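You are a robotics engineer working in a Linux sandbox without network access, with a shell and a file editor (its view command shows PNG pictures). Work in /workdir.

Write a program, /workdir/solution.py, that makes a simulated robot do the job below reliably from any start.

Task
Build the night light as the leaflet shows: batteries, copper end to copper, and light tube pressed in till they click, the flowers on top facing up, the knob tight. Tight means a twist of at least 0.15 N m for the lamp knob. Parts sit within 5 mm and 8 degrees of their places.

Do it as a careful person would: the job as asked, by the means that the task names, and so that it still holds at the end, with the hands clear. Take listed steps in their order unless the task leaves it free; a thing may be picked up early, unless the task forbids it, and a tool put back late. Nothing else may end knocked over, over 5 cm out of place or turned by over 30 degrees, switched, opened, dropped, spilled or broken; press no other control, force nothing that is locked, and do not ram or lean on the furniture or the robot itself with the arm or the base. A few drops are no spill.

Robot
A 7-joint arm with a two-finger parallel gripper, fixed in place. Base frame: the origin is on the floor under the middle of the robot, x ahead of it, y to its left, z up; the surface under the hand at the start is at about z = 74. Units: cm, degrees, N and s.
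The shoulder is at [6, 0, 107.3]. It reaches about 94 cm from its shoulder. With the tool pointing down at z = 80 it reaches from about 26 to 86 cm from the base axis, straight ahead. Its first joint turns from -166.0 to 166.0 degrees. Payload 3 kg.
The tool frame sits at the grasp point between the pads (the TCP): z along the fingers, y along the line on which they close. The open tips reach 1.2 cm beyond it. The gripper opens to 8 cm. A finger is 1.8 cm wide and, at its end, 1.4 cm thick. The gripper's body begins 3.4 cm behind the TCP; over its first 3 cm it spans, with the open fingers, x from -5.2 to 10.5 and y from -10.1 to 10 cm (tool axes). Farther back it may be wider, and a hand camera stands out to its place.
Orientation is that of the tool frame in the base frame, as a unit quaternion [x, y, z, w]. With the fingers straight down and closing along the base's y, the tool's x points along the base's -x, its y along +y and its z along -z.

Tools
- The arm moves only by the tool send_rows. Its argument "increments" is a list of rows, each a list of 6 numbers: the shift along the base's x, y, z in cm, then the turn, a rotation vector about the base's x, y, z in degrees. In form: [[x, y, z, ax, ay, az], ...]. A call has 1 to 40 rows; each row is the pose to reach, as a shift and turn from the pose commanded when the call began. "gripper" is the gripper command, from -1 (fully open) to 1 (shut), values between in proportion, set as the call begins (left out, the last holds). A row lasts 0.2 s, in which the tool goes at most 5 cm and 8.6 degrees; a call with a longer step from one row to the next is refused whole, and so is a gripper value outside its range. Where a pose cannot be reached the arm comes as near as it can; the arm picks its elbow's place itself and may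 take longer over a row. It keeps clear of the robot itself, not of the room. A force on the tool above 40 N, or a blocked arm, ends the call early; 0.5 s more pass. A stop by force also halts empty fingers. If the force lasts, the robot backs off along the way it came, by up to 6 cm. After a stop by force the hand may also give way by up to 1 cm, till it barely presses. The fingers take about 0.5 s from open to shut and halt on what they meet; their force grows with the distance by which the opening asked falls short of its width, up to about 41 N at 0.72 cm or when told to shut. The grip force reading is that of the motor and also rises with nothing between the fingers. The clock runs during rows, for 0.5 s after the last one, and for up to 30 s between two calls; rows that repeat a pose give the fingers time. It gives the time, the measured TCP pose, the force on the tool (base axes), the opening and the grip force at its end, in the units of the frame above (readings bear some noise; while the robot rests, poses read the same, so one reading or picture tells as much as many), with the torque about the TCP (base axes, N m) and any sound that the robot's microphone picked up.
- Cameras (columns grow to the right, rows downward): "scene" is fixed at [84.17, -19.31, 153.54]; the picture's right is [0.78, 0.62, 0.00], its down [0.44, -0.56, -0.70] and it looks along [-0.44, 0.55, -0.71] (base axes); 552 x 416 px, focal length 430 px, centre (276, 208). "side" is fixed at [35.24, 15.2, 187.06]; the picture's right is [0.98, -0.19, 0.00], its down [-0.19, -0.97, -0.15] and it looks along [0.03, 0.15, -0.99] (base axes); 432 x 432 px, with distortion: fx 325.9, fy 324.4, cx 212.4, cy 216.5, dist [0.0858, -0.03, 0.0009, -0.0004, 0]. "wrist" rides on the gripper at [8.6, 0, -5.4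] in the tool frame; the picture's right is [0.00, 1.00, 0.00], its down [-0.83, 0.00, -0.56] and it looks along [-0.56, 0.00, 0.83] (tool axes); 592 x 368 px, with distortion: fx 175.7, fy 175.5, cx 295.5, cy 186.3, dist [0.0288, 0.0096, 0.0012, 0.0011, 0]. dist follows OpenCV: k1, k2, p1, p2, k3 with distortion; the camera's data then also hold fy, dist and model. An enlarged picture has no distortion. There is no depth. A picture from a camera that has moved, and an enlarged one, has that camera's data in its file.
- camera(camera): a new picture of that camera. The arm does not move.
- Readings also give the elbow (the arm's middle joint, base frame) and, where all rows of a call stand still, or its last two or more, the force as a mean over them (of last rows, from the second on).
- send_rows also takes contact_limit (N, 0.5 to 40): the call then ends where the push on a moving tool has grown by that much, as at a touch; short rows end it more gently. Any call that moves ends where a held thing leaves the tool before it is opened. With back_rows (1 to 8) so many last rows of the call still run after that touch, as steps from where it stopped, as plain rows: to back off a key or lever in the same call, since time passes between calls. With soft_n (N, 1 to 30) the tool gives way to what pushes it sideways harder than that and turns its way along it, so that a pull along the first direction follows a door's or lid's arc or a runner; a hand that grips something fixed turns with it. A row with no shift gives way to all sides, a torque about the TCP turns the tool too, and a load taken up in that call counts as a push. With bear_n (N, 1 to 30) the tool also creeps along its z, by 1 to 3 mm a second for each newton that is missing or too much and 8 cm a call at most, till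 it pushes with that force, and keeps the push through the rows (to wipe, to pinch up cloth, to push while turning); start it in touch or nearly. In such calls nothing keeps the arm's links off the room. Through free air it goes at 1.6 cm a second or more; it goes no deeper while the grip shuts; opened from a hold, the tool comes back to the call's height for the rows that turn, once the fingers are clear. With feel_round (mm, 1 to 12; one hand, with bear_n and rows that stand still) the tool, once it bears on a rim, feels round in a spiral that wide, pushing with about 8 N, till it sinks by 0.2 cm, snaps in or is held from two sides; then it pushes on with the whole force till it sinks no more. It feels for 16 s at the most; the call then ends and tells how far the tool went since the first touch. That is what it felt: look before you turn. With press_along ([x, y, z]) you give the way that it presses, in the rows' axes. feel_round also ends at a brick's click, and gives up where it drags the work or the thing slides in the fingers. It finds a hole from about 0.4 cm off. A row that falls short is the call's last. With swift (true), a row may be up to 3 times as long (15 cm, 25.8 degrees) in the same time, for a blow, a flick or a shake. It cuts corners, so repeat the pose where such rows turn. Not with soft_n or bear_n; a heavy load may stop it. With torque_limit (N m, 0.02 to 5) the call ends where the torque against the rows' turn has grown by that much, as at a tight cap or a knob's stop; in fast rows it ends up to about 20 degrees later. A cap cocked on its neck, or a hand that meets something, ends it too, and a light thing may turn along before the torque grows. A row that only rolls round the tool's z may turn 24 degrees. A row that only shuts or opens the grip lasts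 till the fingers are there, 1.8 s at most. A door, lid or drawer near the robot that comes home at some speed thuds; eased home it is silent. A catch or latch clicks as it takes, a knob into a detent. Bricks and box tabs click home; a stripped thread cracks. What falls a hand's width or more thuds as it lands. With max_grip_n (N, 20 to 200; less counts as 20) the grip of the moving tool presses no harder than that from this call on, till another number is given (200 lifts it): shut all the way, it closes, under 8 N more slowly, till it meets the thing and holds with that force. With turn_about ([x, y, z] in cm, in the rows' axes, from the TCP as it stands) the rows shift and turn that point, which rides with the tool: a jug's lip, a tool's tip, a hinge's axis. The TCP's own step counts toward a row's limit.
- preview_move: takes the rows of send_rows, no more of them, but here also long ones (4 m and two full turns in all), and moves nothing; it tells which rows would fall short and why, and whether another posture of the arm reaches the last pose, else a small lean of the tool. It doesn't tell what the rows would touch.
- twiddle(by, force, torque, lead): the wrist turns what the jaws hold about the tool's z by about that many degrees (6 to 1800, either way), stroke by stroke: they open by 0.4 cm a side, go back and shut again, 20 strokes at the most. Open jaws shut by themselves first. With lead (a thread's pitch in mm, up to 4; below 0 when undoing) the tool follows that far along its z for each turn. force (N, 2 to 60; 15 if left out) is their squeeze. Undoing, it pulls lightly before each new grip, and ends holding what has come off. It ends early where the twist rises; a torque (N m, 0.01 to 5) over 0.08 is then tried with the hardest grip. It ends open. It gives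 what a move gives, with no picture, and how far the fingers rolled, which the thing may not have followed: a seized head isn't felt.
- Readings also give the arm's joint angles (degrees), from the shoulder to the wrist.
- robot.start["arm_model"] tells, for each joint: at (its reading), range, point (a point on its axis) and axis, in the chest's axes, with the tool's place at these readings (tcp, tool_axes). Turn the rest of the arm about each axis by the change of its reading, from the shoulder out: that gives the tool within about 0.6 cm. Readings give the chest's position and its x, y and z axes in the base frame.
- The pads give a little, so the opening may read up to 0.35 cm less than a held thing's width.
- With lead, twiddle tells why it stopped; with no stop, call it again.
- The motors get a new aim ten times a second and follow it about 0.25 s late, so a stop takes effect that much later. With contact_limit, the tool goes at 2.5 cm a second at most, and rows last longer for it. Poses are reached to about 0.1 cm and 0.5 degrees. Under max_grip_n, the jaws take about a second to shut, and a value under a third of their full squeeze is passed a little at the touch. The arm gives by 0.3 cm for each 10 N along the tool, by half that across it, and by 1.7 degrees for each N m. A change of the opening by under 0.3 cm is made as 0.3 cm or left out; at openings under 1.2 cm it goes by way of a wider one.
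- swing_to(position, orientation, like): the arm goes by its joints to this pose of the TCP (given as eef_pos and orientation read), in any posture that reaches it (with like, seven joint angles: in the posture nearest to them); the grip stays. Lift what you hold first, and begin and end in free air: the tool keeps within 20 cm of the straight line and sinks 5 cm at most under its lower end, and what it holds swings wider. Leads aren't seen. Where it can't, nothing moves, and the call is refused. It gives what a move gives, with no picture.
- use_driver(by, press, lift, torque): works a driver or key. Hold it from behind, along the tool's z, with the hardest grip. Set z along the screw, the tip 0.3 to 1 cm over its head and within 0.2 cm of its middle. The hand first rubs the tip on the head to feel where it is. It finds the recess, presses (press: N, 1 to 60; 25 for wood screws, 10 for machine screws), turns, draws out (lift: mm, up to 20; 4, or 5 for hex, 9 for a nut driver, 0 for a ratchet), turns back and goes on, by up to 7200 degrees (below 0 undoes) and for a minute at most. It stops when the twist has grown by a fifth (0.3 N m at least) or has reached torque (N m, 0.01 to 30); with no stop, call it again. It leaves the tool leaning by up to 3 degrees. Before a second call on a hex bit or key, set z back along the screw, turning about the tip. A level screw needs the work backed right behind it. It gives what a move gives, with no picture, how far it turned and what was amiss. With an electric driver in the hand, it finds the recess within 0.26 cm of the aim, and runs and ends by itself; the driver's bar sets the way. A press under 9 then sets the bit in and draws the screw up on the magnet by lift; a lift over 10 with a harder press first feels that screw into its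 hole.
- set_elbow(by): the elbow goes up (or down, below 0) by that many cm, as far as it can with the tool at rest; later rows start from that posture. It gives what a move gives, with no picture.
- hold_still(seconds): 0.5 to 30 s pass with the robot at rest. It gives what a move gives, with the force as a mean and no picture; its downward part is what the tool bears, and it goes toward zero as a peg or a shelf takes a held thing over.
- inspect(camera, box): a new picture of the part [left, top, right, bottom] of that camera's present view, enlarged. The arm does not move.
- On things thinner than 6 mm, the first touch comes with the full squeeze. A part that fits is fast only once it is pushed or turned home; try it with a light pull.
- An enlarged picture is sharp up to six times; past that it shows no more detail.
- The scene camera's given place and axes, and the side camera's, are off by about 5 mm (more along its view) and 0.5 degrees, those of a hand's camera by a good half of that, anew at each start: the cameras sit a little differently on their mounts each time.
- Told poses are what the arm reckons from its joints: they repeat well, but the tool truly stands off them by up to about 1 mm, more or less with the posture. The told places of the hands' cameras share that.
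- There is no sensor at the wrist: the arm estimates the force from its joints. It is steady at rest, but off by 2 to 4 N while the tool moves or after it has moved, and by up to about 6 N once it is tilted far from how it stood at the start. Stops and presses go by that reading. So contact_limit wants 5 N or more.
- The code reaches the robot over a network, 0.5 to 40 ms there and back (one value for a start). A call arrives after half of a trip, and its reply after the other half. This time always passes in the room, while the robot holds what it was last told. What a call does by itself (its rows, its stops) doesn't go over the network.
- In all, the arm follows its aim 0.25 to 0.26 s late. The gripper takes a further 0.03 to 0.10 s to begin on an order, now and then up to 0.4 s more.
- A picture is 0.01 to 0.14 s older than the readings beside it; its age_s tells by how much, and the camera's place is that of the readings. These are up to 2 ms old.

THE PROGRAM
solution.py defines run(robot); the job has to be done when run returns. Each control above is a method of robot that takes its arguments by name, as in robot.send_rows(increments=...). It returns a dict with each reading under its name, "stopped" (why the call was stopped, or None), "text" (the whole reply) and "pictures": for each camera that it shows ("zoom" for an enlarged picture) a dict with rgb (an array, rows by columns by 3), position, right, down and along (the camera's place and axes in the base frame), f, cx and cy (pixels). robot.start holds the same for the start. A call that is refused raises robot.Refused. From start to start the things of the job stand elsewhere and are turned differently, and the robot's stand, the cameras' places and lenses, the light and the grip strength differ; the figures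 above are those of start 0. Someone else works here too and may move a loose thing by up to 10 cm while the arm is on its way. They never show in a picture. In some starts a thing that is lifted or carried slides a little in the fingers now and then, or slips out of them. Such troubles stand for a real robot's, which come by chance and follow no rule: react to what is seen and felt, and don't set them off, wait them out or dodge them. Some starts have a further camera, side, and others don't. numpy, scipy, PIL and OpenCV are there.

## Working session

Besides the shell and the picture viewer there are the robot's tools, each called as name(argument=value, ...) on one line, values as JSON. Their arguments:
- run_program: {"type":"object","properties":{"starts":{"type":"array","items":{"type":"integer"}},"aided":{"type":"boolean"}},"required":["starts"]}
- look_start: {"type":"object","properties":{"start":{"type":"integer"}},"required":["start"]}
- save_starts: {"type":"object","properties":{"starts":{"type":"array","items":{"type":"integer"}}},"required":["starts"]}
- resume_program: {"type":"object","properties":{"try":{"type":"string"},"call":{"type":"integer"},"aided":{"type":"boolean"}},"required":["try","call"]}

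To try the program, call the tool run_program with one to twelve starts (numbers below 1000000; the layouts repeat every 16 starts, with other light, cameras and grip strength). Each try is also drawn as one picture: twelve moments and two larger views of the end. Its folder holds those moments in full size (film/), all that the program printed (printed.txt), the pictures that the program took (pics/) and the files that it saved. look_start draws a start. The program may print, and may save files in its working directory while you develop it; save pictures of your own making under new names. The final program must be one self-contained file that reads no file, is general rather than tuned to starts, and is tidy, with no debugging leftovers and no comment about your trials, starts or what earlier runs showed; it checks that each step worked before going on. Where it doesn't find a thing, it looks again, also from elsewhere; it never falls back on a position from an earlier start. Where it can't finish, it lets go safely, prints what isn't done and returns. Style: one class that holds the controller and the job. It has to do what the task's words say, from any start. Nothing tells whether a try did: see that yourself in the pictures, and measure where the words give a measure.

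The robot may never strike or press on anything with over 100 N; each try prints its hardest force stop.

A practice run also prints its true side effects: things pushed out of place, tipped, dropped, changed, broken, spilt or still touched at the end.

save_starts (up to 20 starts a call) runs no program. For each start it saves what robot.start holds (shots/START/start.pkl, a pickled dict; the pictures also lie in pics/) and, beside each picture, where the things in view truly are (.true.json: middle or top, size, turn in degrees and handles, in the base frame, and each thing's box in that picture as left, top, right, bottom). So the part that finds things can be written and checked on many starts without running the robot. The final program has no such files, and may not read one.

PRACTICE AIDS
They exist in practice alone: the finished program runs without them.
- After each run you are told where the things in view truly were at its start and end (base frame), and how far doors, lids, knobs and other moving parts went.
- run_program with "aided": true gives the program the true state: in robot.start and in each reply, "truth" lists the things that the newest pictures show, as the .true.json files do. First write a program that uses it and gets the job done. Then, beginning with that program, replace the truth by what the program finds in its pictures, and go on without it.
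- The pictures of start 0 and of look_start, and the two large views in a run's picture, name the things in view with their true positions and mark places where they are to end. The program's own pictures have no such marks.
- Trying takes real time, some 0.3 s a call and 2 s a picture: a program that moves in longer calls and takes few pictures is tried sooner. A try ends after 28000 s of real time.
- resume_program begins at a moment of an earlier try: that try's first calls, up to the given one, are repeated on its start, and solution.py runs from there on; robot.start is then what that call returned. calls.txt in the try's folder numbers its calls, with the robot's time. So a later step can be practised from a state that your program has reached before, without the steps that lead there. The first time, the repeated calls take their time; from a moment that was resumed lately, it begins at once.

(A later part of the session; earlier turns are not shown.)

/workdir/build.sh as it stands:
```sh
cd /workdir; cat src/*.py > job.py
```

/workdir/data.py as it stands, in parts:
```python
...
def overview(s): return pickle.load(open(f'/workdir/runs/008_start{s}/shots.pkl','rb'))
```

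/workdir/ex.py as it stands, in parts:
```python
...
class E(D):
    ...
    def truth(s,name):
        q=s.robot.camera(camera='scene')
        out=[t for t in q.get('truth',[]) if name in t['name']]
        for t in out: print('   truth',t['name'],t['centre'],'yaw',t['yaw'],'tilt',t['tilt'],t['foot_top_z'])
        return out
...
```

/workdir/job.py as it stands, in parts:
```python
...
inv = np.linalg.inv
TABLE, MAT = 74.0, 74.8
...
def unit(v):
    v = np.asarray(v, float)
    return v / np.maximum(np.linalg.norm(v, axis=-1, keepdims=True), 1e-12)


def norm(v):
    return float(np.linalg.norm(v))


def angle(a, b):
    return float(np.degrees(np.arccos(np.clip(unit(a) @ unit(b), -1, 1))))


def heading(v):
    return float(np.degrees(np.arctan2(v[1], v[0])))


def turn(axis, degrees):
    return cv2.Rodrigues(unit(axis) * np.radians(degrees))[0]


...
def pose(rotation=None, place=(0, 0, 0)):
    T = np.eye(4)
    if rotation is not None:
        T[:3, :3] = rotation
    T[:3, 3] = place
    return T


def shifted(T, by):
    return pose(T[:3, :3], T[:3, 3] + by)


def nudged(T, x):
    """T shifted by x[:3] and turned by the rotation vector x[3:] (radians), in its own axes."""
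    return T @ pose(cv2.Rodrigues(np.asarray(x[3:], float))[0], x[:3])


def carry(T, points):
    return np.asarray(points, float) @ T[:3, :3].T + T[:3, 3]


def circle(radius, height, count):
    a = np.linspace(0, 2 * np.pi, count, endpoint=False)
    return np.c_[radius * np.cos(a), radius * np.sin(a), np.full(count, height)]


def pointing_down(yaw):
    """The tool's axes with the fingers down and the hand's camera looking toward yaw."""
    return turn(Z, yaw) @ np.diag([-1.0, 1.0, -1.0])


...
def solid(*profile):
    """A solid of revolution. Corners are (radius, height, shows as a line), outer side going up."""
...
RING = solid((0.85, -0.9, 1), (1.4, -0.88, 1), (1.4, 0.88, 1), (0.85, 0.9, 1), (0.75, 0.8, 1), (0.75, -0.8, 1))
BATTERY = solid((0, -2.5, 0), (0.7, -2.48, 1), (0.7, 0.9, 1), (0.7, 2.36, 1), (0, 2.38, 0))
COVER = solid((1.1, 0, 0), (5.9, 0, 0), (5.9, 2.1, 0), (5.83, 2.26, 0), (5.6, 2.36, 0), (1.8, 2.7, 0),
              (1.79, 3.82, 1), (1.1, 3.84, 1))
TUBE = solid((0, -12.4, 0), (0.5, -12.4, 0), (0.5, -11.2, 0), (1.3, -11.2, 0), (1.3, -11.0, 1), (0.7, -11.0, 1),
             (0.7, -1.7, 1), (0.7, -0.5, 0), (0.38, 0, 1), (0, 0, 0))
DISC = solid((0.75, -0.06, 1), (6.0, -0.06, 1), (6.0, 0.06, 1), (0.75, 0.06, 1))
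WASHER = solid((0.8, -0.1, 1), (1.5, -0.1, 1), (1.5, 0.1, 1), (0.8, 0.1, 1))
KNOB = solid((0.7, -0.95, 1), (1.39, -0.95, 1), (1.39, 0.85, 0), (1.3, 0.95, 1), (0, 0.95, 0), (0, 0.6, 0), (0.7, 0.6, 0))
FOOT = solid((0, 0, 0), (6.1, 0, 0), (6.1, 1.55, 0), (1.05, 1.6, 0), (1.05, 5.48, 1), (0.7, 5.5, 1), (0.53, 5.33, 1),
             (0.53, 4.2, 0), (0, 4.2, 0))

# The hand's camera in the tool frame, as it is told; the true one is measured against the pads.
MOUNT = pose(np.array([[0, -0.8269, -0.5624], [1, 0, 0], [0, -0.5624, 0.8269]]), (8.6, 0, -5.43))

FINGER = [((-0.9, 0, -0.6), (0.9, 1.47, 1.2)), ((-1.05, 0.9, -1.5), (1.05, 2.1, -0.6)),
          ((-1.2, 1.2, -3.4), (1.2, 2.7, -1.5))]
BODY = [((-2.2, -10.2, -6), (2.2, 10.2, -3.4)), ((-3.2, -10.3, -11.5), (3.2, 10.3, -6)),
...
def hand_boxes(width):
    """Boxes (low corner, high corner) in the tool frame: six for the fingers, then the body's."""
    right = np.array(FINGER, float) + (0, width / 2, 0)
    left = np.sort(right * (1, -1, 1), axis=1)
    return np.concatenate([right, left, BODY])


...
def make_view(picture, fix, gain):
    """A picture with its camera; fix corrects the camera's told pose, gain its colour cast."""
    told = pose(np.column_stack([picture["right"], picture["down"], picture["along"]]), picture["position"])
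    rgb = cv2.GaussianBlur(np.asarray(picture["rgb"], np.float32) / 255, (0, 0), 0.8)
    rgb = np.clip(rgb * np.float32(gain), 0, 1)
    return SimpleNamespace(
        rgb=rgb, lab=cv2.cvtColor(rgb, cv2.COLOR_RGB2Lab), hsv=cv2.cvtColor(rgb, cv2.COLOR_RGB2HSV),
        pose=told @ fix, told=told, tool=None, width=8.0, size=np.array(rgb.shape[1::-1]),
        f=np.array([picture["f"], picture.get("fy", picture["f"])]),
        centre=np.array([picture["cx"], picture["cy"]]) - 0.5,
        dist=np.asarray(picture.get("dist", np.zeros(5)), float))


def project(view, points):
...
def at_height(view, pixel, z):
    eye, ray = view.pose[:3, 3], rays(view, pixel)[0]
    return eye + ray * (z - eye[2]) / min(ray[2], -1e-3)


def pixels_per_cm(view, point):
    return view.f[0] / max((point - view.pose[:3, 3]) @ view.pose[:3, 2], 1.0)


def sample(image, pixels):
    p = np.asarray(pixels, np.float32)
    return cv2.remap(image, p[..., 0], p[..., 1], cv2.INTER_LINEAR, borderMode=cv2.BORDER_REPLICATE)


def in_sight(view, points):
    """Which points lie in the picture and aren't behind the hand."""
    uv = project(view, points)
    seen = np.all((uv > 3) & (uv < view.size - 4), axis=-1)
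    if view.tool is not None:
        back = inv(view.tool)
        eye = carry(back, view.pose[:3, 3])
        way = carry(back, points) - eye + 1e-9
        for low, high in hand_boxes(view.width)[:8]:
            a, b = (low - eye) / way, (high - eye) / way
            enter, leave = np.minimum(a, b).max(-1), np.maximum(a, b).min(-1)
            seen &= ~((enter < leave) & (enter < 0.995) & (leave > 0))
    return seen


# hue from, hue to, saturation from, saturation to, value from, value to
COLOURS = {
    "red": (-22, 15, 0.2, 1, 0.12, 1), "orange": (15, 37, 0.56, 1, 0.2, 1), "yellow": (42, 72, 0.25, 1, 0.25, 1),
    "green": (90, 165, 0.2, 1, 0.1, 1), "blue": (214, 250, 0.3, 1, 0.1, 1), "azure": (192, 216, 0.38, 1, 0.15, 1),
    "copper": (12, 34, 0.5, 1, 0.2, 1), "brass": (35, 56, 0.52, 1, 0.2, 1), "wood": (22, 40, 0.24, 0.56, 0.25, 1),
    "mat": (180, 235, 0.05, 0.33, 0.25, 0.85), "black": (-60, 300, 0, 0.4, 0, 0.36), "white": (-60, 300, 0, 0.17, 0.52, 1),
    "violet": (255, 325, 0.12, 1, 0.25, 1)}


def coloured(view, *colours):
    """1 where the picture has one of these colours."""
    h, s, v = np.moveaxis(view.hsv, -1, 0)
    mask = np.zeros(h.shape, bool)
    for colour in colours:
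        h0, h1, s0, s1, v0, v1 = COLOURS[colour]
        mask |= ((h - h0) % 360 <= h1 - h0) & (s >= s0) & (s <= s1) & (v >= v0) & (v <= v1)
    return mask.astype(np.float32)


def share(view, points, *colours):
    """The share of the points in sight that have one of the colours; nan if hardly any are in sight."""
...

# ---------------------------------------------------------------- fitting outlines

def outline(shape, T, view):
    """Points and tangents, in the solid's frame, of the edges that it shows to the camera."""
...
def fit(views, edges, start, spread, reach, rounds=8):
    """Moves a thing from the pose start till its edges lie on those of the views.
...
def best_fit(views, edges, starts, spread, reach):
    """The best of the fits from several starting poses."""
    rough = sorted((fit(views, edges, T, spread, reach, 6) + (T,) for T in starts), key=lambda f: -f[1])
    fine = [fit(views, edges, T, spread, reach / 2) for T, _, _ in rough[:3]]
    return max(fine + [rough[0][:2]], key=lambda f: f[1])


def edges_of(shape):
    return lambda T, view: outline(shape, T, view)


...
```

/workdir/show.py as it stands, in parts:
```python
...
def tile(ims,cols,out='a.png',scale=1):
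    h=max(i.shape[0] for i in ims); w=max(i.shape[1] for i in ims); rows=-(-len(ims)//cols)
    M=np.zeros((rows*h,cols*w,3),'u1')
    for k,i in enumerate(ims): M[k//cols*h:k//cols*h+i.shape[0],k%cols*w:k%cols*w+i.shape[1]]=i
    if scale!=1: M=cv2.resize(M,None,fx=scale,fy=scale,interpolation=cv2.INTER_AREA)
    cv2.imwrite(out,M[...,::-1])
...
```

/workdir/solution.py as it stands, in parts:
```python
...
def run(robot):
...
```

resume_program(try="018_start0", call=318, aided=true)

```text
start 0: the program ran to its end; ended at 590 s after 14 calls; force stops 0; side effects: none; picture: runs/019_start0/film.png
truly, at the start (base frame, cm): lamp foot middle [46.0, 50.6, 76.7], turned -118.0 degrees; battery cover middle [27.0, 64.3, 76.7], turned 143.0 degrees; red ring middle [55.2, 15.3, 75.7], turned 160.0 degrees; mirror disc middle [64.7, 10.0, 81.2], turned -44.0 degrees; orange ring middle [59.4, 42.2, 74.9], turned 59.0 degrees; mirror disc middle [68.6, 14.1, 81.2], turned -44.0 degrees; yellow ring middle [60.2, 7.7, 75.4], turned 100.0 degrees; mirror disc middle [72.5, 18.1, 81.2], turned -44.0 degrees; green ring middle [62.7, 31.6, 75.7], turned 0.0 degrees; mirror disc middle [76.4, 22.1, 81.2], turned -44.0 degrees; blue ring middle [57.6, 20.6, 75.7], turned 24.0 degrees; violet flower disc middle [80.3, 26.2, 81.2], turned -44.0 degrees; fibre washer middle [10.5, 64.2, 75.9], turned -49.0 degrees; lamp battery middle [3.9, 63.1, 75.5], turned -20.0 degrees; lamp battery middle [7.4, 69.3, 75.5], turned -89.0 degrees; light tube middle [18.6, 57.3, 81.3], turned -49.0 degrees
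truly, at the end (base frame, cm): lamp foot middle [46.0, 50.6, 76.7], turned -119.0 degrees; battery cover middle [46.0, 50.6, 77.5], turned 122.0 degrees; mirror disc middle [46.0, 50.6, 81.7], turned -170.0 degrees; mirror disc middle [46.0, 50.6, 83.6], turned -173.0 degrees; mirror disc middle [46.0, 50.6, 85.5], turned -173.0 degrees; mirror disc middle [46.0, 50.6, 87.4], turned -175.0 degrees; blue ring middle [46.0, 50.6, 88.4], turned 25.0 degrees; violet flower disc middle [80.3, 26.2, 81.2], turned -44.0 degrees; fibre washer middle [46.0, 50.6, 89.4], turned -88.0 degrees; lamp knob middle [46.0, 50.6, 90.5], turned 158.0 degrees; lamp leaflet middle [63.6, 70.8, 87.3], turned -40.0 degrees; lamp board middle [14.6, 66.4, 75.1], turned -49.0 degrees; mirror disc board middle [68.9, 22.7, 75.4], turned -44.0 degrees
tw t 580.4 p [45.97, 50.7, 91.09] F [-0.9, 0.1, 0.2] M [0.08, 0.0, -0.18] w 4.16 0.0 | the twist at the wrist rose to the torque asked for | mean force: [-0.68, 0.11, 0.2] fingers rolled: 64.0 strokes: 3 stopped: the twist at the wrist rose to the torque asked for
    [('lamp foot', [46.0, 50.6, 76.7], -118.0), ('battery cover', [46.0, 50.6, 77.5], 122.0), ('light tube', [46.0, 50.6, 84.6], -69.0), ('lamp knob', [46.0, 50.6, 90.5], 167.0)]
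dict_keys(['stopped', 'text', 'time', 'eef_pos', 'orientation', 'force', 'mean force', 'wrist_torque', 'width', 'finger_force', 'joint angles', 'elbow', 'chest position', 'chest axes', 'fingers rolled', 'strokes', 'truth', 'pictures'])
grip t 581.5 p [45.97, 50.7, 91.09] F [-0.9, -0.6, 0.4] M [0.04, 0.03, -0.18] w 2.62 40.3 |  | mean force: [-0.67, -0.04, 0.29]
turn t 582.8 p [45.98, 50.7, 91.09] F [-0.8, 0.1, 0.4] M [0.07, 0.01, 0.06] w 2.62 41.3 |  | mean force: [-0.52, 0.14, 0.36]
turn t 584.2 p [45.98, 50.71, 91.09] F [-1.0, 0.1, 0.4] M [0.1, -0.03, 0.15] w 2.62 41.3 |  | mean force: [-1.24, -0.09, 0.62]
turn t 585.5 p [45.98, 50.71, 91.09] F [-0.6, 0.2, 0.3] M [0.02, -0.04, 0.17] w 2.62 41.1 |  | mean force: [-0.84, -0.18, 0.38]
turn t 586.9 p [45.98, 50.71, 91.09] F [0.1, -0.3, 0.3] M [0.05, -0.2, 0.1] w 2.62 41.0 |  | mean force: [-0.27, -0.41, 0.54]
turn t 588.2 p [45.98, 50.71, 91.1] F [-0.4, 0.0, -0.2] M [-0.01, -0.18, 0.14] w 2.62 41.0 |  | mean force: [-0.6, -0.22, 0.17]
    [('lamp foot', [46.0, 50.6, 76.7], -119.0), ('battery cover', [46.0, 50.6, 77.5], 122.0), ('light tube', [46.0, 50.6, 84.6], -69.0), ('lamp knob', [46.0, 50.6, 90.5], 158.0)]
    [('lamp foot', [46.0, 50.6, 76.7], -119.0), ('battery cover', [46.0, 50.6, 77.5], 122.0), ('light tube', [46.0, 50.6, 84.6], -69.0), ('lamp knob', [46.0, 50.6, 90.5], 158.0)]
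```

```bash
cd /workdir
cat > t_cal.py <<'EOF'
from job import *
import pickle,show,data
PAD_EDGES = [((0.875, 4.948, -0.5), (0.875, 4.948, 0.65)), ((0.875, 5.435, -0.5), (0.875, 5.435, 0.65)),
             ((0.8, 4.82, -0.63), (-0.7, 4.82, -0.63)), ((0.875, 4.85, 0.927), (0.875, 4.1, 0.907)),
             ((-0.875, 4.75, -0.605), (-0.875, 4.1, -0.605))]
def lines(segments, gap):
    segments=np.array(segments,float)
    runs=[np.linspace(a,b,int(norm(b-a)/gap)+2) for a,b in segments]
    return np.vstack(runs), np.vstack([np.tile(unit(r[1]-r[0]),(len(r),1)) for r in runs])
def camera_fix(view):
    edges=np.array(PAD_EDGES)
    points,tangents=lines(carry(inv(MOUNT),np.vstack([edges,edges*(1,-1,1)])),0.06)
    starts=[nudged(view.told,[x,y,0,0,0,0]) for x in(-.3,0,.3) for y in(-.3,0,.3)]
    T,score=best_fit([view],lambda T,v:(points,tangents),starts,[.3,.3,.3,.2,.2,.2],.25)
    return inv(T)@view.told,score,carry(T,points)
def draw(view,pts,col=(0,255,0),im=None):
    im=(view.rgb*255).astype('u1').copy() if im is None else im
    for u in project(view,pts): cv2.circle(im,(int(u[0]*16),int(u[1]*16)),10,col,-1,cv2.LINE_AA,4)
    return im
if __name__=='__main__':
    np.set_printoptions(precision=3,suppress=True,linewidth=150)
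    C=pickle.load(open('cal1.pkl','rb')); ims=[]
    for s in (0,3,5,7):
        S=pickle.load(open(f'runs/006_start{s}/shots.pkl','rb')); v=make_view(S[0],np.eye(4),1)
        fix,sc,pts=camera_fix(v); ref=nudged(np.eye(4),C[s][:6])
        print(s,round(sc,2),fix[:3,3],ref[:3,3],'err at tcp, +5, +12',*[carry(MOUNT@fix@inv(MOUNT@ref),z*Z)-z*Z for z in(0,5,12)])
    for s in data.OV:
        v=make_view(data.overview(s)[4],np.eye(4),1); fix,sc,pts=camera_fix(v); print(s,round(sc,2),fix[:3,3],np.degrees(cv2.Rodrigues(fix[:3,:3])[0].T)); ims.append(draw(v,pts)[60:300])
    show.tile(ims[:6],2,'a.png')
EOF
time python3 t_cal.py
```

```text
0 0.96 [-0.141 -0.291 -0.285] [-0.128 -0.319 -0.254] err at tcp, +5, +12 [ 0.005  0.004 -0.024] [ 0.014  0.012 -0.024] [ 0.027  0.023 -0.024]
3 0.92 [ 0.094 -0.3   -0.27 ] [ 0.083 -0.301 -0.265] err at tcp, +5, +12 [ 0.002  0.002 -0.006] [ 0.002  0.003 -0.006] [ 0.001  0.005 -0.006]
5 0.88 [ 0.015  0.225 -0.161] [-0.024  0.24  -0.184] err at tcp, +5, +12 [-0.004  0.021  0.022] [-0.008  0.013  0.022] [-0.012  0.002  0.022]
7 0.87 [-0.02  -0.041  0.124] [-0.028 -0.051  0.124] err at tcp, +5, +12 [-0.     0.022  0.007] [0.007 0.014 0.007] [0.018 0.003 0.007]
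17 0.97 [-0.307 -0.298 -0.526] [[-0.013  0.032  0.076]]
18 0.86 [0.333 0.012 0.323] [[-0.003  0.052  0.244]]
20 0.91 [-0.156 -0.131  0.176] [[-0.04   0.052  0.088]]
22 0.83 [-0.051  0.112  0.383] [[-0.018  0.065  0.093]]
24 0.91 [-0.152 -0.219  0.067] [[-0.093  0.074  0.228]]
25 0.9 [-0.283  0.107 -0.386] [[-0.014  0.064  0.125]]
26 0.95 [ 0.075 -0.117 -0.032] [[-0.013 -0.01  -0.062]]
27 0.88 [-0.241 -0.094  0.276] [[-0.016 -0.104 -0.296]]
28 0.49 [-0.311 -0.063 -0.148] [[-0.005  0.031  0.04 ]]
29 0.94 [-0.273 -0.168 -0.337] [[ 0.002 -0.008 -0.033]]
30 0.5 [-0.139 -0.087 -0.008] [[-0.009  0.006  0.073]]
31 0.94 [ 0.319 -0.246 -0.22 ] [[-0.033  0.031 -0.021]]
real	0m7.624s
user	0m6.648s
sys	0m0.472s
```

View /workdir/a.png

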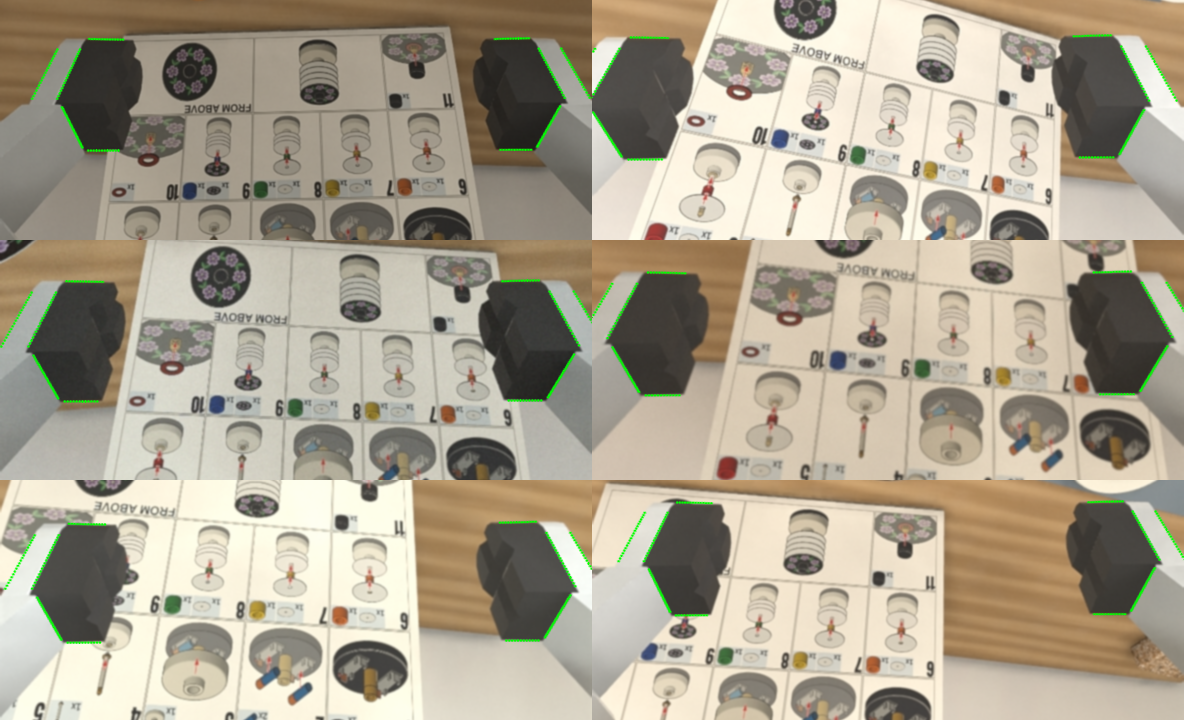

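```bash
cd /workdir && python3 - <<'EOF'
from t_cal import *
ims=[]
for s in (28,30):
    P=data.overview(s)[4]; v=make_view(P,np.eye(4),1); fix,sc,pts=camera_fix(v); ims.append(draw(v,pts)); print(P['read']['width'],P.get('age_s'),P['f'])
show.tile(ims,2,'a.png')
EOF
```

```text
8.0 0.036 458.8
7.99 0.016 458.8
```

View /workdir/a.png

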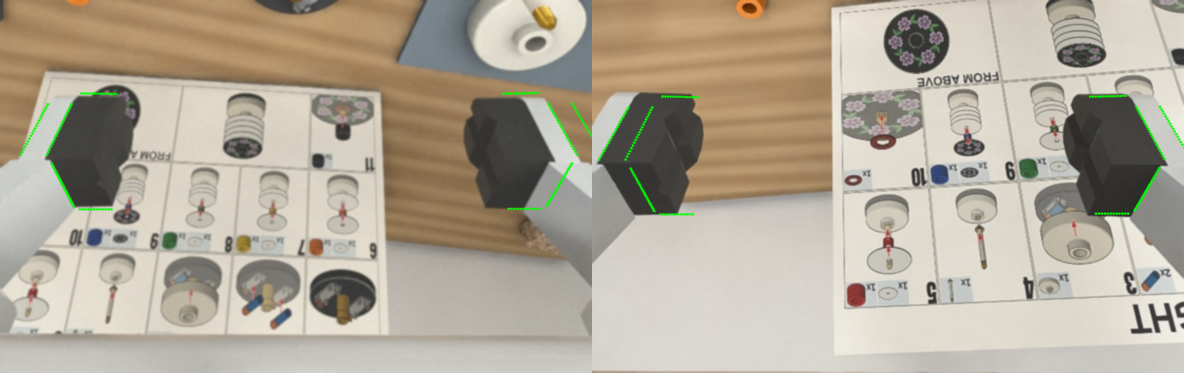

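```bash
cd /workdir && python3 - <<'EOF'
import pickle,glob,json
seen={}
for f in sorted(glob.glob('runs/*/shots.pkl')):
    for s in pickle.load(open(f,'rb')):
        for t in s.get('truth') or []:
            if any(n in t['name'] for n in('leaflet','board','knob')) : seen.setdefault((int(f.split('start')[1].split('/')[0])%16,t['name']),t)
for f in glob.glob('shots/*/pics/*.true.json'):
    for t in json.load(open(f))['things']:
        if any(n in t['name'] for n in('leaflet','board','knob')): seen.setdefault((int(f.split('/')[1]),t['name']),t)
for k in sorted(seen): t=seen[k]; print(k,t['centre'],t['size'],t['yaw'],t['tilt'],t['foot_top_z'])
EOF
cat > t1.py <<'EOF'
from job import *
import pickle,show,core
C=pickle.load(open('cal1.pkl','rb'))
fix=nudged(np.eye(4),C[0][:6])
S=pickle.load(open('runs/006_start0/shots.pkl','rb'))
print([(i,s['tag'],round(s['f'])) for i,s in enumerate(S)])
EOF
python3 t1.py
```

```text
(0, 'lamp board') [14.6, 66.4, 75.1] [26.0, 32.0, 2.2] -49.0 0 [74.0, 76.2]
(0, 'lamp knob') [0.2, 70.5, 75.8] [2.8, 2.8, 2.1] 109.0 0 [74.8, 76.9]
(0, 'lamp leaflet') [63.6, 70.8, 87.3] [42.0, 19.3, 26.5] -40.0 0 [74.0, 100.5]
(0, 'mirror disc board') [68.9, 22.7, 75.4] [26.0, 32.0, 2.8] -44.0 0 [74.0, 76.8]
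[(0, 'fingers', 459), (1, 'fingerL', 1065), (2, 'fingerR', 1064), (3, 'foot', 627), (4, 'foot', 440), (5, 'socket', 1056), (6, 'foot', 441), (7, 'socket', 1057), (8, 'foot', 625), (9, 'foot', 625), (10, 'foot', 628), (11, 'foot', 438), (12, 'socket', 1057), (13, 'foot', 442), (14, 'socket', 1056)]
```

```bash
cd /workdir && cat > t1.py <<'EOF'
from t_cal import *
C=pickle.load(open('cal1.pkl','rb'))
fix=nudged(np.eye(4),C[0][:6])
S=pickle.load(open('runs/006_start0/shots.pkl','rb'))
def ortho(view,T,half,n=600,step=1):
    a=(np.arange(n)-(n-1)/2)*2*half/n
    A,B=np.meshgrid(a,-a)
    im=(sample(view.rgb,project(view,carry(T,np.stack([A,B,0*A],-1))))*255).astype('u1').copy(); o=im.copy()
    for k in np.arange(-40,40,step):
        x=int(round((k+half)/2/half*n-.5)); cv2.line(o,(x,0),(x,n),(0,255,255),1); cv2.line(o,(0,n-1-x),(n,n-1-x),(0,255,255),1)
    im=cv2.addWeighted(im,.8,o,.2,0)
    for k in np.arange(-40,40,step):
        x=int(round((k+half)/2/half*n-.5)); cv2.putText(im,f'{k:g}',(x,12),0,.35,(255,0,0)); cv2.putText(im,f'{k:g}',(0,n-1-x),0,.35,(255,0,0))
    return im
if __name__=='__main__':
    V=[make_view(S[i],fix,1) for i in (4,6,11,13)]
    T,sc=fit(V,edges_of(FOOT),pose(turn(Z,-118),(46,50.6,74)),[.2,.2,.05,.1,.1,.001],.2); print(T[:3,3],sc)
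    show.tile([ortho(v,shifted(T,1.8*Z),5) for v in V[:2]],2,'a.png')
EOF
python3 t1.py
```

```text
[45.99366298 50.67897675 73.99394571] 0.6766718519898541
```

View /workdir/a.png

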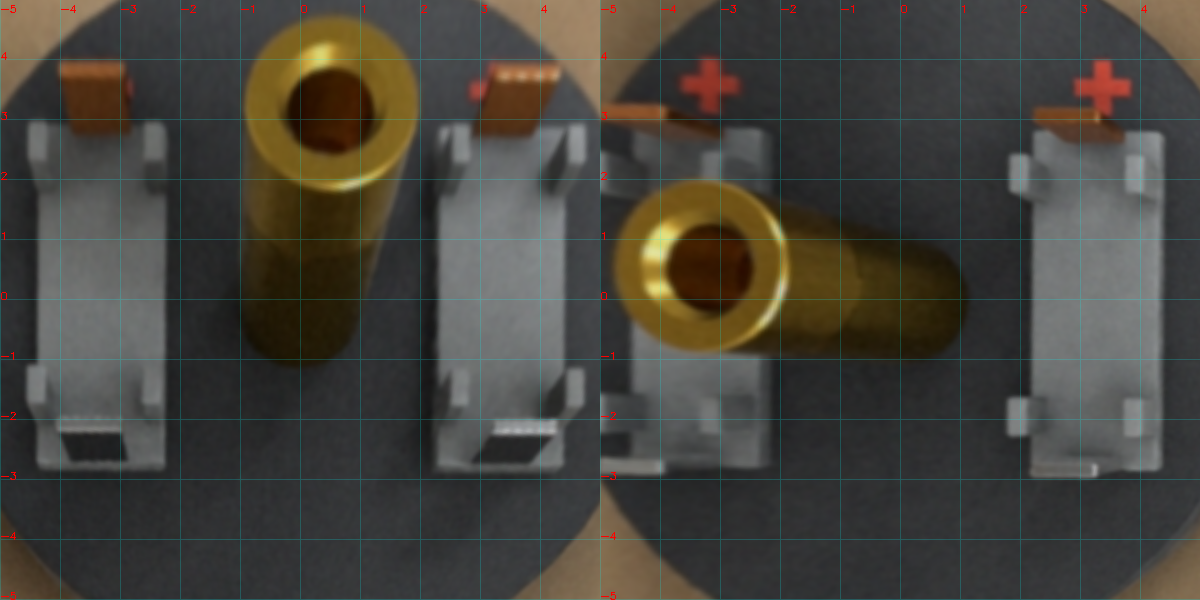

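```bash
cd /workdir
python3 - <<'EOF'
s=open('src/a_head.py').read()
s=s.replace('''def pointing_down(yaw):''','''def lattice(*sides):
    return np.array(list(product(*sides)), float)


def lines(segments, gap):
    """Points and tangents along straight edges."""
    runs = [np.linspace(a, b, int(norm(b - a) / gap) + 2) for a, b in np.array(segments, float)]
    return np.vstack(runs), np.vstack([np.tile(unit(run[1] - run[0]), (len(run), 1)) for run in runs])


def frame(y, z, place):
    """The pose with these y and z axes."""
    return pose(np.column_stack([np.cross(y, z), y, z]), place)


def apart(A, B):
    """How far two poses are apart: the distance and the angle."""
    return norm(A[:3, 3] - B[:3, 3]), np.degrees(norm(cv2.Rodrigues(A[:3, :3] @ B[:3, :3].T)[0]))


def pointing_down(yaw):''')
open('src/a_head.py','w').write(s)

s=open('src/c_vision.py').read()
s=s.replace("pose=told @ fix, told=told, tool=None, width=8.0,","pose=told @ fix, told=told, screens=[],")
s=s.replace(", hsv=cv2.cvtColor(rgb, cv2.COLOR_RGB2HSV),",",")
i=s.index("def sample("); j=s.index("# ---------------------------------------------------------------- fitting outlines")
s=s[:i]+'''def sample(image, pixels):
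    p = np.asarray(pixels, np.float32)
    return cv2.remap(image, p[..., 0], p[..., 1], cv2.INTER_LINEAR, borderMode=cv2.BORDER_REPLICATE)


def in_sight(view, points):
    """Which points lie in the picture and aren't behind one of its screens (the hand, the leaflet)."""
    uv = project(view, points)
    seen = np.all((uv > 3) & (uv < view.size - 4), axis=-1)
    for T, boxes in view.screens:
        eye = carry(inv(T), view.pose[:3, 3])
        way = carry(inv(T), points) - eye + 1e-9
        for low, high in boxes:
            a, b = (low - eye) / way, (high - eye) / way
            enter, leave = np.minimum(a, b).max(-1), np.maximum(a, b).min(-1)
            seen &= ~((enter < leave) & (enter < 0.995) & (leave > 0))
    return seen


def colour_gain(picture):
    """The gains that make the pale things in a picture (floor, wall, paper, fingers) grey."""
    rgb, gain = np.asarray(picture["rgb"], float)[::3, ::3].reshape(-1, 3) + 1, np.ones(3)
    for most in (0.28, 0.16, 0.1):
        top, least = (rgb * gain).max(1), (rgb * gain).min(1)
        pale = rgb[(top - least < most * top) & (top > 90) & (rgb.max(1) < 250)]
        if len(pale) > 200:
            gain = np.median(pale.mean(1, keepdims=True) / pale, axis=0)
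    return gain


# hue from, hue to, saturation from, saturation to, value from, value to
COLOURS = {
    "red": (-22, 15, 0.2, 1, 0.12, 1), "orange": (15, 37, 0.54, 1, 0.2, 1), "yellow": (42, 72, 0.25, 1, 0.25, 1),
    "green": (90, 165, 0.2, 1, 0.1, 1), "blue": (214, 250, 0.33, 1, 0.1, 1), "azure": (192, 219, 0.38, 1, 0.15, 1),
    "copper": (10, 34, 0.45, 1, 0.2, 1), "brass": (35, 58, 0.5, 1, 0.15, 1), "wood": (20, 42, 0.2, 0.6, 0.2, 1),
    "black": (0, 360, 0, 0.4, 0, 0.36), "grey": (0, 360, 0, 0.2, 0.38, 1), "white": (0, 360, 0, 0.15, 0.5, 1),
    "violet": (255, 325, 0.12, 1, 0.25, 1)}


def coloured(view, pixels, colours):
    """1 where the picture has one of the colours at these pixels (rows by columns by 2)."""
    h, s, v = np.moveaxis(cv2.cvtColor(sample(view.rgb, pixels), cv2.COLOR_RGB2HSV), -1, 0)
    mask = np.zeros(h.shape, bool)
    for h0, h1, s0, s1, v0, v1 in (COLOURS[colour] for colour in colours.split()):
        mask |= ((h - h0) % 360 <= h1 - h0) & (s >= s0) & (s <= s1) & (v >= v0) & (v <= v1)
    return mask.astype(np.float32)


def share(view, points, colours):
    """The share of the points in sight that have one of the colours, for each row of points."""
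    rows = points.reshape(-1, *points.shape[-2:])
    seen = in_sight(view, rows)
    shares = (coloured(view, project(view, rows), colours) * seen).sum(1) / np.maximum(seen.sum(1), 0.3 * seen.shape[1])
    return shares.reshape(points.shape[:-2])


def spots(view, middle, half, colours, radius):
    """Places on the level of middle, best first, where a patch has the colours and its surround hasn't."""
    cell = max(half / 120, radius / 7)
    a = np.arange(-half, half, cell)
    grid = middle + np.stack([*np.meshgrid(a, a), np.zeros((len(a), len(a)))], axis=-1)
    mask = coloured(view, project(view, grid), colours) * in_sight(view, grid)
    a = cell * np.arange(-int((1.5 * radius + 2) / cell), int((1.5 * radius + 2) / cell) + 1)
    r = np.hypot(*np.meshgrid(a, a))
    core, rim = (r <= radius).astype(np.float32), ((r > 1.25 * radius + 0.9) & (r <= a[-1])).astype(np.float32)
    worth = cv2.filter2D(mask, -1, core / core.sum() - 1.3 * rim / rim.sum(), borderType=cv2.BORDER_CONSTANT)
    found = []
    while len(found) < 5 and worth.max() > 0.22:
        peak = grid[np.unravel_index(worth.argmax(), worth.shape)]
        near = np.linalg.norm(grid - peak, axis=-1) < 2 * radius + 0.5
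        found.append(grid[near & (worth > 0.85 * worth.max())].mean(0))
        worth[near] = 0
    return found


'''+s[j:]
s=s.replace('''    rough = sorted((fit(views, edges, T, spread, reach, 6) + (T,) for T in starts), key=lambda f: -f[1])
    fine = [fit(views, edges, T, spread, reach / 2) for T, _, _ in rough[:3]]
    return max(fine + [rough[0][:2]], key=lambda f: f[1])


def edges_of(shape):
    return lambda T, view: outline(shape, T, view)
''','''    rough = sorted((fit(views, edges, T, spread, reach, 6) for T in starts), key=lambda f: -f[1])
    return max((fit(views, edges, T, spread, reach / 2) for T, _ in rough[:3]), key=lambda f: f[1])


def edges_of(shape, offset=np.eye(4), segments=()):
    """The edge function of a solid that stands at offset in the fitted frame, and of further straight edges."""
    def edges(T, view):
        points, tangents = outline(shape, T @ offset, view)
        points, tangents = carry(offset, points), tangents @ offset[:3, :3].T
        if len(segments):
            more, along = lines(segments, 0.2)
            seen = in_sight(view, carry(T, more))
            points, tangents = np.vstack([points, more[seen]]), np.vstack([tangents, along[seen]])
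        return points, tangents
    return edges
''')
open('src/c_vision.py','w').write(s)

s=open('src/b_parts.py').read()
s=s.replace("KNOB = solid((0.7, -0.95, 1), (1.39, -0.95, 1), (1.39, 0.85, 0), (1.3, 0.95, 1), (0, 0.95, 0), (0, 0.6, 0), (0.7, 0.6, 0))",
"KNOB = solid((0.7, -1.0, 1), (1.39, -1.0, 1), (1.39, 0.85, 0), (1.3, 0.95, 1), (0, 0.95, 0), (0, 0.6, 0), (0.7, 0.6, 0))")
s=s.replace('''# The hand's camera in''','''CLIP_EDGES = [((s * xa, ya, 1.8), (s * xb, yb, 1.8)) for s in (-1, 1) for xa, ya, xb, yb in (
    (2.25, -2.7, 2.25, 2.7), (4.35, -2.7, 4.35, 2.7), (2.35, -2.82, 4.25, -2.82), (2.35, 2.82, 4.25, 2.82))]


def lies(level, *tilts):
    """Ways to lie, each a rotation and the level of the coloured spot; tilts are (degrees, directions)."""
    return [(turn(Z, 360 * k / count) @ turn(Y, tilt), level) for tilt, count in tilts for k in range(count)]


def band(radius, *heights):
    return np.vstack([circle(radius, h, 10) for h in heights])


def kind(shape, colours, radius, anchor, ways, patches, **rest):
    """A kind of part. It is spotted as a patch of these colours and radius, round the height anchor on its axis.

    patches are points that must show certain colours. It may be off its ways to lie by tilt and spin. The pads
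    take it at the height grip, where it is width wide, and reach depth beyond; two_faced parts fit either way up.
    """
    return SimpleNamespace(**{**dict(shape=shape, colours=colours, radius=radius, anchor=anchor * Z, ways=ways,
                                     patches=patches, edges=edges_of(shape), tilt=10, spin=0.01, grip=0.0, depth=0.6,
                                     width=2 * shape.radius, two_faced=False), **rest})


RING_COLOURS = ("red", "orange", "yellow", "green", "blue")
KINDS = {
    "foot": kind(FOOT, "black", 5.8, 1.6, [(turn(Z, a), 75.6) for a in range(0, 360, 8)],
                 [(circle(5.4, 1.6, 24), "black"), (lattice((-3.6, -3, 3, 3.6), (-2.2, -1, 0, 1, 2.2), (1.8,)), "grey azure"),
                  (lattice((-3.3, 3.3), (3.3, 3.55, 3.8), (1.6,)), "red copper")],
                 edges=edges_of(FOOT, segments=CLIP_EDGES), tilt=0.1, spin=6),
    "battery": kind(BATTERY, "azure", 0.9, -0.8, lies(75.4, (90, 24)),
                    [(band(0.3, -2, -1.2, -0.4, 0.3), "azure"), (band(0.3, 1.4, 2), "copper")], depth=0.35, width=5.0),
    "cover": kind(COVER, "white", 5.6, 2.0, lies(76.7, (0, 1), (7, 4)), [(band(4, 2.3), "grey"), (band(5.3, 1.2), "grey")],
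                  tilt=5, grip=3.3, depth=0.5, width=3.55),
    "tube": kind(TUBE, "brass", 0.8, -0.9, lies(86.6, (0, 1)) + lies(75.5, (93, 36)),
                 [(band(0.3, -0.5, -1.2), "brass copper"), (band(0.3, -3, -5, -7, -9), "grey")], tilt=3, grip=-3.1, width=1.4),
    "washer": kind(WASHER, "red", 1.4, 0, lies(75.9, (0, 1)) + lies(74.9, (0, 1)) + lies(75.4, (30, 4)),
                   [(circle(1.15, 0, 20), "red")], tilt=6, depth=0.45, two_faced=True),
    "knob": kind(KNOB, "black", 1.4, 0, lies(75.7, (0, 1), (24, 4), (90, 6)), [(band(1.0, -0.6, 0.6), "black")], grip=0.1),
    "disc": kind(DISC, "red", 5.5, 0, lies(74.9, (0, 1), (10, 6)), [(band(5, 0), "red"), (band(2.5, 0), "red")],
                 tilt=4, depth=2.0, width=0.12, two_faced=True),
    "flower disc": kind(DISC, "black violet green", 5.5, 0, lies(74.9, (0, 1), (10, 6)),
                        [(band(5.5, 0), "black violet green")], tilt=4, depth=2.0, width=0.12),
    **{f"{colour} ring": kind(RING, colour, 1.4, 0, lies(75.5, (0, 1), (24, 5), (90, 5)),
                              [(band(1.1, -0.6, 0.6), colour)], two_faced=True) for colour in RING_COLOURS}}

# The leaflet's steps: each part's name, its kind and the height of its place above the foot's bottom.
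STEPS = [("first battery", "battery", 2.58), ("second battery", "battery", 2.58), ("cover", "cover", 1.6), ("tube", "tube", 16.75)]
for number, colour in enumerate(RING_COLOURS):
    STEPS += [(f"{colour} ring", f"{colour} ring", 6.66 + 1.92 * number),
              (f"mirror disc {number + 1}", "disc", 7.62 + 1.92 * number) if number < 4 else ("flower disc", "flower disc", 15.3)]
STEPS += [("washer", "washer", 15.46), ("knob", "knob", 16.58)]

# The leaflet's board: its frame has its origin amid the lower edge, y up the page and z toward the reader.
LEAFLET = np.array([(-21, 0, -0.5), (21, 32.3, 0)])
LEAFLET_LEAN = turn(X, 55)
DISC_LEVEL, DISC_SPACING = 81.2, 5.6

# The hand's camera in''')
s=s.replace("FINGER = [((-0.9, 0, -0.6), (0.9, 1.47, 1.2)), ((-1.05, 0.9, -1.5), (1.05, 2.1, -0.6)),\n          ((-1.2, 1.2, -3.4), (1.2, 2.7, -1.5))]",
'''PAD_EDGES = [((0.875, 4.948, -0.5), (0.875, 4.948, 0.65)), ((0.875, 5.435, -0.5), (0.875, 5.435, 0.65)),
             ((0.8, 4.82, -0.63), (-0.7, 4.82, -0.63)), ((0.875, 4.85, 0.927), (0.875, 4.1, 0.907)),
             ((-0.875, 4.75, -0.605), (-0.875, 4.1, -0.605))]

FINGER = [((-0.9, 0, -0.6), (0.9, 1.47, 1.2)), ((-1.0, 0.9, -1.0), (1.0, 1.72, -0.6)),
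          ((-1.05, 0.9, -1.5), (1.05, 2.1, -1.0)), ((-1.2, 1.2, -3.4), (1.2, 2.7, -1.5))]''')
s=s.replace("six for the fingers","eight for the fingers")
open('src/b_parts.py','w').write(s)
EOF
cat > src/d_find.py <<'EOF'


# ---------------------------------------------------------------- finding things

def camera_fix(view):
    """How the hand's camera truly sits, from a view of the open pads, and how well their edges were met."""
    edges = np.array(PAD_EDGES)
    model = lines(carry(inv(MOUNT), np.vstack([edges, edges * (1, -1, 1)])), 0.06)
    starts = [nudged(view.told, [*by, 0, 0, 0]) for by in lattice((-0.3, 0, 0.3), (-0.3, 0, 0.3), (-0.6, 0, 0.6))]
    T, score = best_fit([view], lambda T, view: model, starts, [0.3, 0.3, 0.4, 0.2, 0.2, 0.2], 0.25)
    return inv(T) @ view.told, score


def colour_match(view, kind, T):
    return float(np.mean([min(1.0, share(view, carry(T, points), colours) / 0.7) for points, colours in kind.patches]) ** 2)


def spill(view, kind, T):
    """The share of the part's colour just outside its outline."""
    hull = cv2.convexHull(project(view, carry(T, kind.shape.skin)).astype(np.float32))[:, 0]
    around = np.vstack([hull + k * (np.roll(hull, 1, axis=0) - hull) for k in (0, 0.25, 0.5, 0.75)])
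    around += unit(around - around.mean(0)) * 0.35 * pixels_per_cm(view, T[:3, 3])
    return float(coloured(view, around[None], kind.colours).mean())


def measure(views, kind, starts, slack=0.5):
    """The part's pose near one of the starting poses, and how sure that is (0 to 1)."""
    spread = [slack, slack, slack, kind.tilt, kind.tilt, kind.spin]
    T, score = best_fit(views, kind.edges, starts, spread, slack * (0.8 + kind.radius / 6))
    return T, score * max(colour_match(view, kind, T) for view in views)


def recognise(view, kind, spot):
    """The pose of a part of this kind whose colour shows at the spot, and how sure that is."""
    pixel = project(view, spot)
    starts = [pose(R, at_height(view, pixel, level) - R @ kind.anchor) for R, level in kind.ways]
    if len(starts) > 12:
        starts = sorted(starts, key=lambda T: -sum(share(view, carry(T, p), c) for p, c in kind.patches))[:4]
    T, sure = measure([view], kind, starts)
    return T, sure * (1 - 0.6 * spill(view, kind, T))


def find_leaflet(view, foot):
    """The leaflet's board, which leans back behind the foot: no wood on it, and wood along its lower edges."""
    page = lattice(np.linspace(-20, 20, 9), (1, 6), (0,))
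    around = np.vstack([lattice(np.linspace(-20, 20, 9), (-1.2,), (0,)), lattice((-22.2, 22.2), (1, 3, 5, 7), (0,))])
    poses = np.array([pose(turn(Z, heading(foot) - 90 + yaw), [*foot[:2], TABLE]) @ pose(LEAFLET_LEAN, (side, back, 0))
                      for yaw, side, back in product(range(-30, 31, 3), range(-24, 25, 2), np.arange(9, 30, 1.2))])
    on, beside = (points @ poses[:, :3, :3].transpose(0, 2, 1) + poses[:, None, :3, 3] for points in (page, around))
    worth = share(view, beside, "wood") * share(view, on, "grey black")
    return poses[worth.argmax()], float(worth.max())


def rack_discs(rack):
    """The five discs' poses; the rack's frame lies amid the mirror discs, with z toward the front."""
    return [rack @ pose(None, (1.5 - k) * DISC_SPACING * Z) for k in range(5)]


def find_rack(view, middle):
    """The rack's frame, from the red that its four mirror discs show, and how well they cover it."""
    pixels = np.stack(np.meshgrid(*(np.arange(n) for n in view.size)), axis=-1)
    red = cv2.morphologyEx(coloured(view, pixels, "red").astype(np.uint8), cv2.MORPH_OPEN, np.ones((2, 2)))
    labels, stats = cv2.connectedComponentsWithStats(cv2.dilate(red, np.ones((15, 15))))[1:3]
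    if len(stats) < 2:
        return None, 0.0
    red = (red > 0) & (labels == 1 + stats[1:, cv2.CC_STAT_AREA].argmax())
    centre, tried = at_height(view, pixels[red].mean(0), DISC_LEVEL), []
    for bearing in heading(middle) + np.arange(-60, 61, 4):
        rack = frame(Z, -turn(Z, bearing)[:, 0], centre)
        for _ in range(4):
            drawn = np.zeros(red.shape, np.uint8)
            for disc in rack_discs(rack)[:4]:
                cv2.fillPoly(drawn, [np.round(project(view, carry(disc, circle(6, 0, 24)))).astype(np.int32)], 1)
            if drawn.any():
                tried.append((rack, float((red & (drawn > 0)).sum() / (red | (drawn > 0)).sum())))
                rack = shifted(rack, centre - at_height(view, pixels[drawn > 0].mean(0), DISC_LEVEL))
    return max(tried, key=lambda t: t[1], default=(None, 0.0))
EOF
sh build.sh; cat > t2.py <<'EOF'
from job import *
import pickle,show,data,time,sys
from t_cal import draw
np.set_printoptions(precision=2,suppress=True,linewidth=170)
def mk(P,fix,gain,leaf=None):
    v=make_view(P,fix,gain); v.screens=[(v.told@inv(MOUNT),hand_boxes(8)[:10])]
    if leaf is not None: v.screens.append((leaf,[LEAFLET+[[-1.5,-1,0],[1.5,2,0]]]))
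    return v
if __name__=='__main__':
  ims=[]
  for s in data.OV:
    S=data.overview(s); tr=data.truth(s); t0=time.time()
    gain=colour_gain(S[2]); fix,sc=camera_fix(make_view(S[4],np.eye(4),gain))
    foot=np.array([t['centre'] for t in tr if 'foot' in t['name']][0])
    v=mk(S[2],fix,gain); sp=spots(v,np.array([foot[0],foot[1],75.6]),45,'black',5.8)
    L,w=find_leaflet(v,foot); 
    v5=mk(S[5],fix,gain,L); R,iou=find_rack(v5,foot)
    d0=[t for t in tr if 'flower' in t['name']][0]
    print(s,gain,round(sc,2),'foot',len(sp),(sp[0]-foot)[:2],'leaf',round(w,2),round(heading(L[:3,0])),'rack',round(iou,2),(rack_discs(R)[4][:3,3]-d0['centre']),round(heading(R[:3,2])+90-d0['yaw']),round(time.time()-t0,1))
    x,y=21,32.3
    im=draw(v,carry(L,lines([((-x,0,0),(x,0,0)),((-x,0,0),(-x,y,0)),((x,0,0),(x,y,0))],1)[0]))
    for d in rack_discs(R): im=draw(v,carry(d,circle(6,0,40)),(0,255,255),im)
    ims.append(im[40:340])
  show.tile(ims[:9],3,'a.png',.85)
EOF
python3 t2.py
```

```text
Traceback (most recent call last):
  File "/workdir/t2.py", line 1, in <module>
    from job import *
  File "/workdir/job.py", line 160, in <module>
    edges=edges_of(FOOT, segments=CLIP_EDGES), tilt=0.1, spin=6),
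          ^^^^^^^^
NameError: name 'edges_of' is not defined
```

View /workdir/a.png

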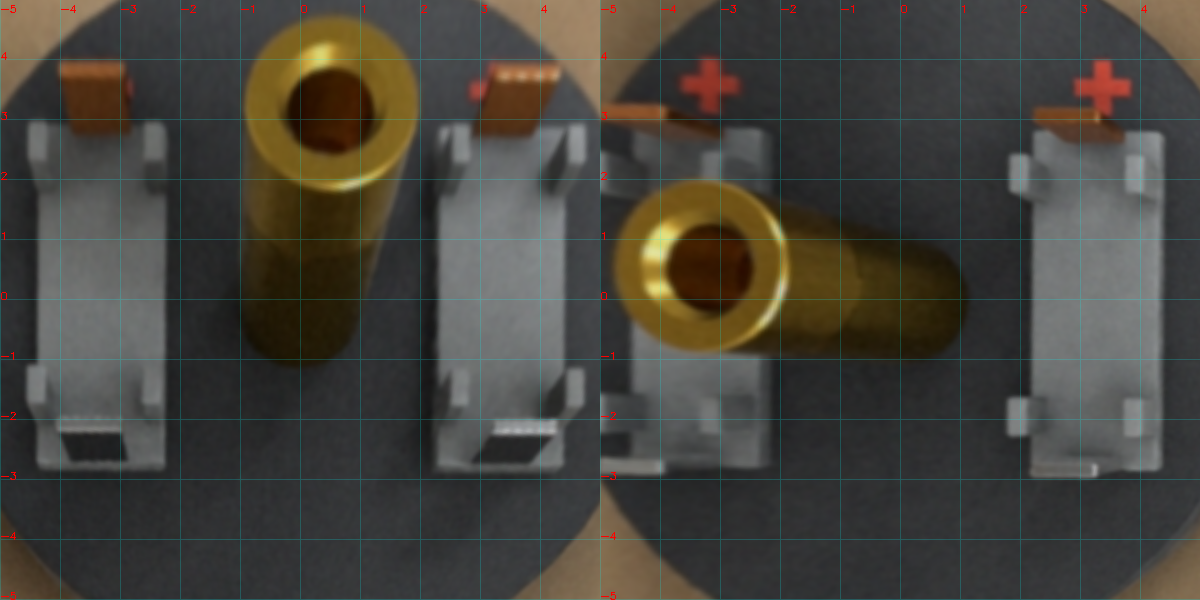

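```bash
cd /workdir && sed -i 's/patches=patches, edges=edges_of(shape), tilt/patches=patches, segments=(), tilt/; s/edges=edges_of(FOOT, segments=CLIP_EDGES)/segments=CLIP_EDGES/' src/b_parts.py && sed -i 's/best_fit(views, kind.edges, starts/best_fit(views, edges_of(kind.shape, segments=kind.segments), starts/' src/d_find.py && sh build.sh && python3 t2.py
```

```text
17 [0.94 0.99 1.07] 0.97 foot 5 [-0.45 -0.45] leaf 1.0 -42 rack 0.91 [0.69 0.89 0.  ] 0 3.2
18 [0.96 1.   1.05] 0.86 foot 2 [-0.88 -0.74] leaf 1.0 -57 rack 0.83 [-0.47  1.09  0.  ] 5 2.5
20 [0.98 0.99 1.03] 0.91 foot 3 [-0.77 -0.45] leaf 0.94 -56 rack 0.86 [0.03 1.1  0.  ] 1 3.3
22 [0.93 0.99 1.09] 0.83 foot 4 [-0.49 -0.4 ] leaf 1.0 -51 rack 0.74 [-0.31  1.18  0.  ] 4 2.5
24 [0.96 0.98 1.06] 0.91 foot 3 [-0.52 -0.31] leaf 1.0 -41 rack 0.54 [-0.33  1.77  0.  ] 8 2.8
25 [0.94 0.99 1.08] 0.9 foot 2 [-1.09 -0.67] leaf 1.0 -42 rack 0.91 [0.73 0.12 0.  ] -2 2.6
26 [0.98 1.   1.03] 0.95 foot 3 [-0.26  0.16] leaf 1.0 -36 rack 0.55 [-1.07  1.89  0.  ] 11 3.3
27 [0.97 0.99 1.05] 0.88 foot 3 [-0.49  0.16] leaf 0.94 -49 rack 0.84 [-0.32  1.16  0.  ] 4 3.2
28 [0.97 0.99 1.04] 0.89 foot 1 [-0.13 -0.7 ] leaf 1.0 -39 rack 0.85 [ 0.19 -0.1   0.  ] 0 2.5
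29 [0.93 1.01 1.07] 0.94 foot 3 [-0.55 -0.02] leaf 1.0 -44 rack 0.84 [0.24 0.22 0.  ] 0 2.3
30 [0.98 0.99 1.03] 0.88 foot 4 [-0.13  0.44] leaf 1.0 -92 rack 0.83 [0.52 1.11 0.  ] 5 3.1
31 [0.96 0.98 1.06] 0.94 foot 2 [-0.92 -0.86] leaf 1.0 -47 rack 0.82 [0.48 0.7  0.  ] 1 3.1
```

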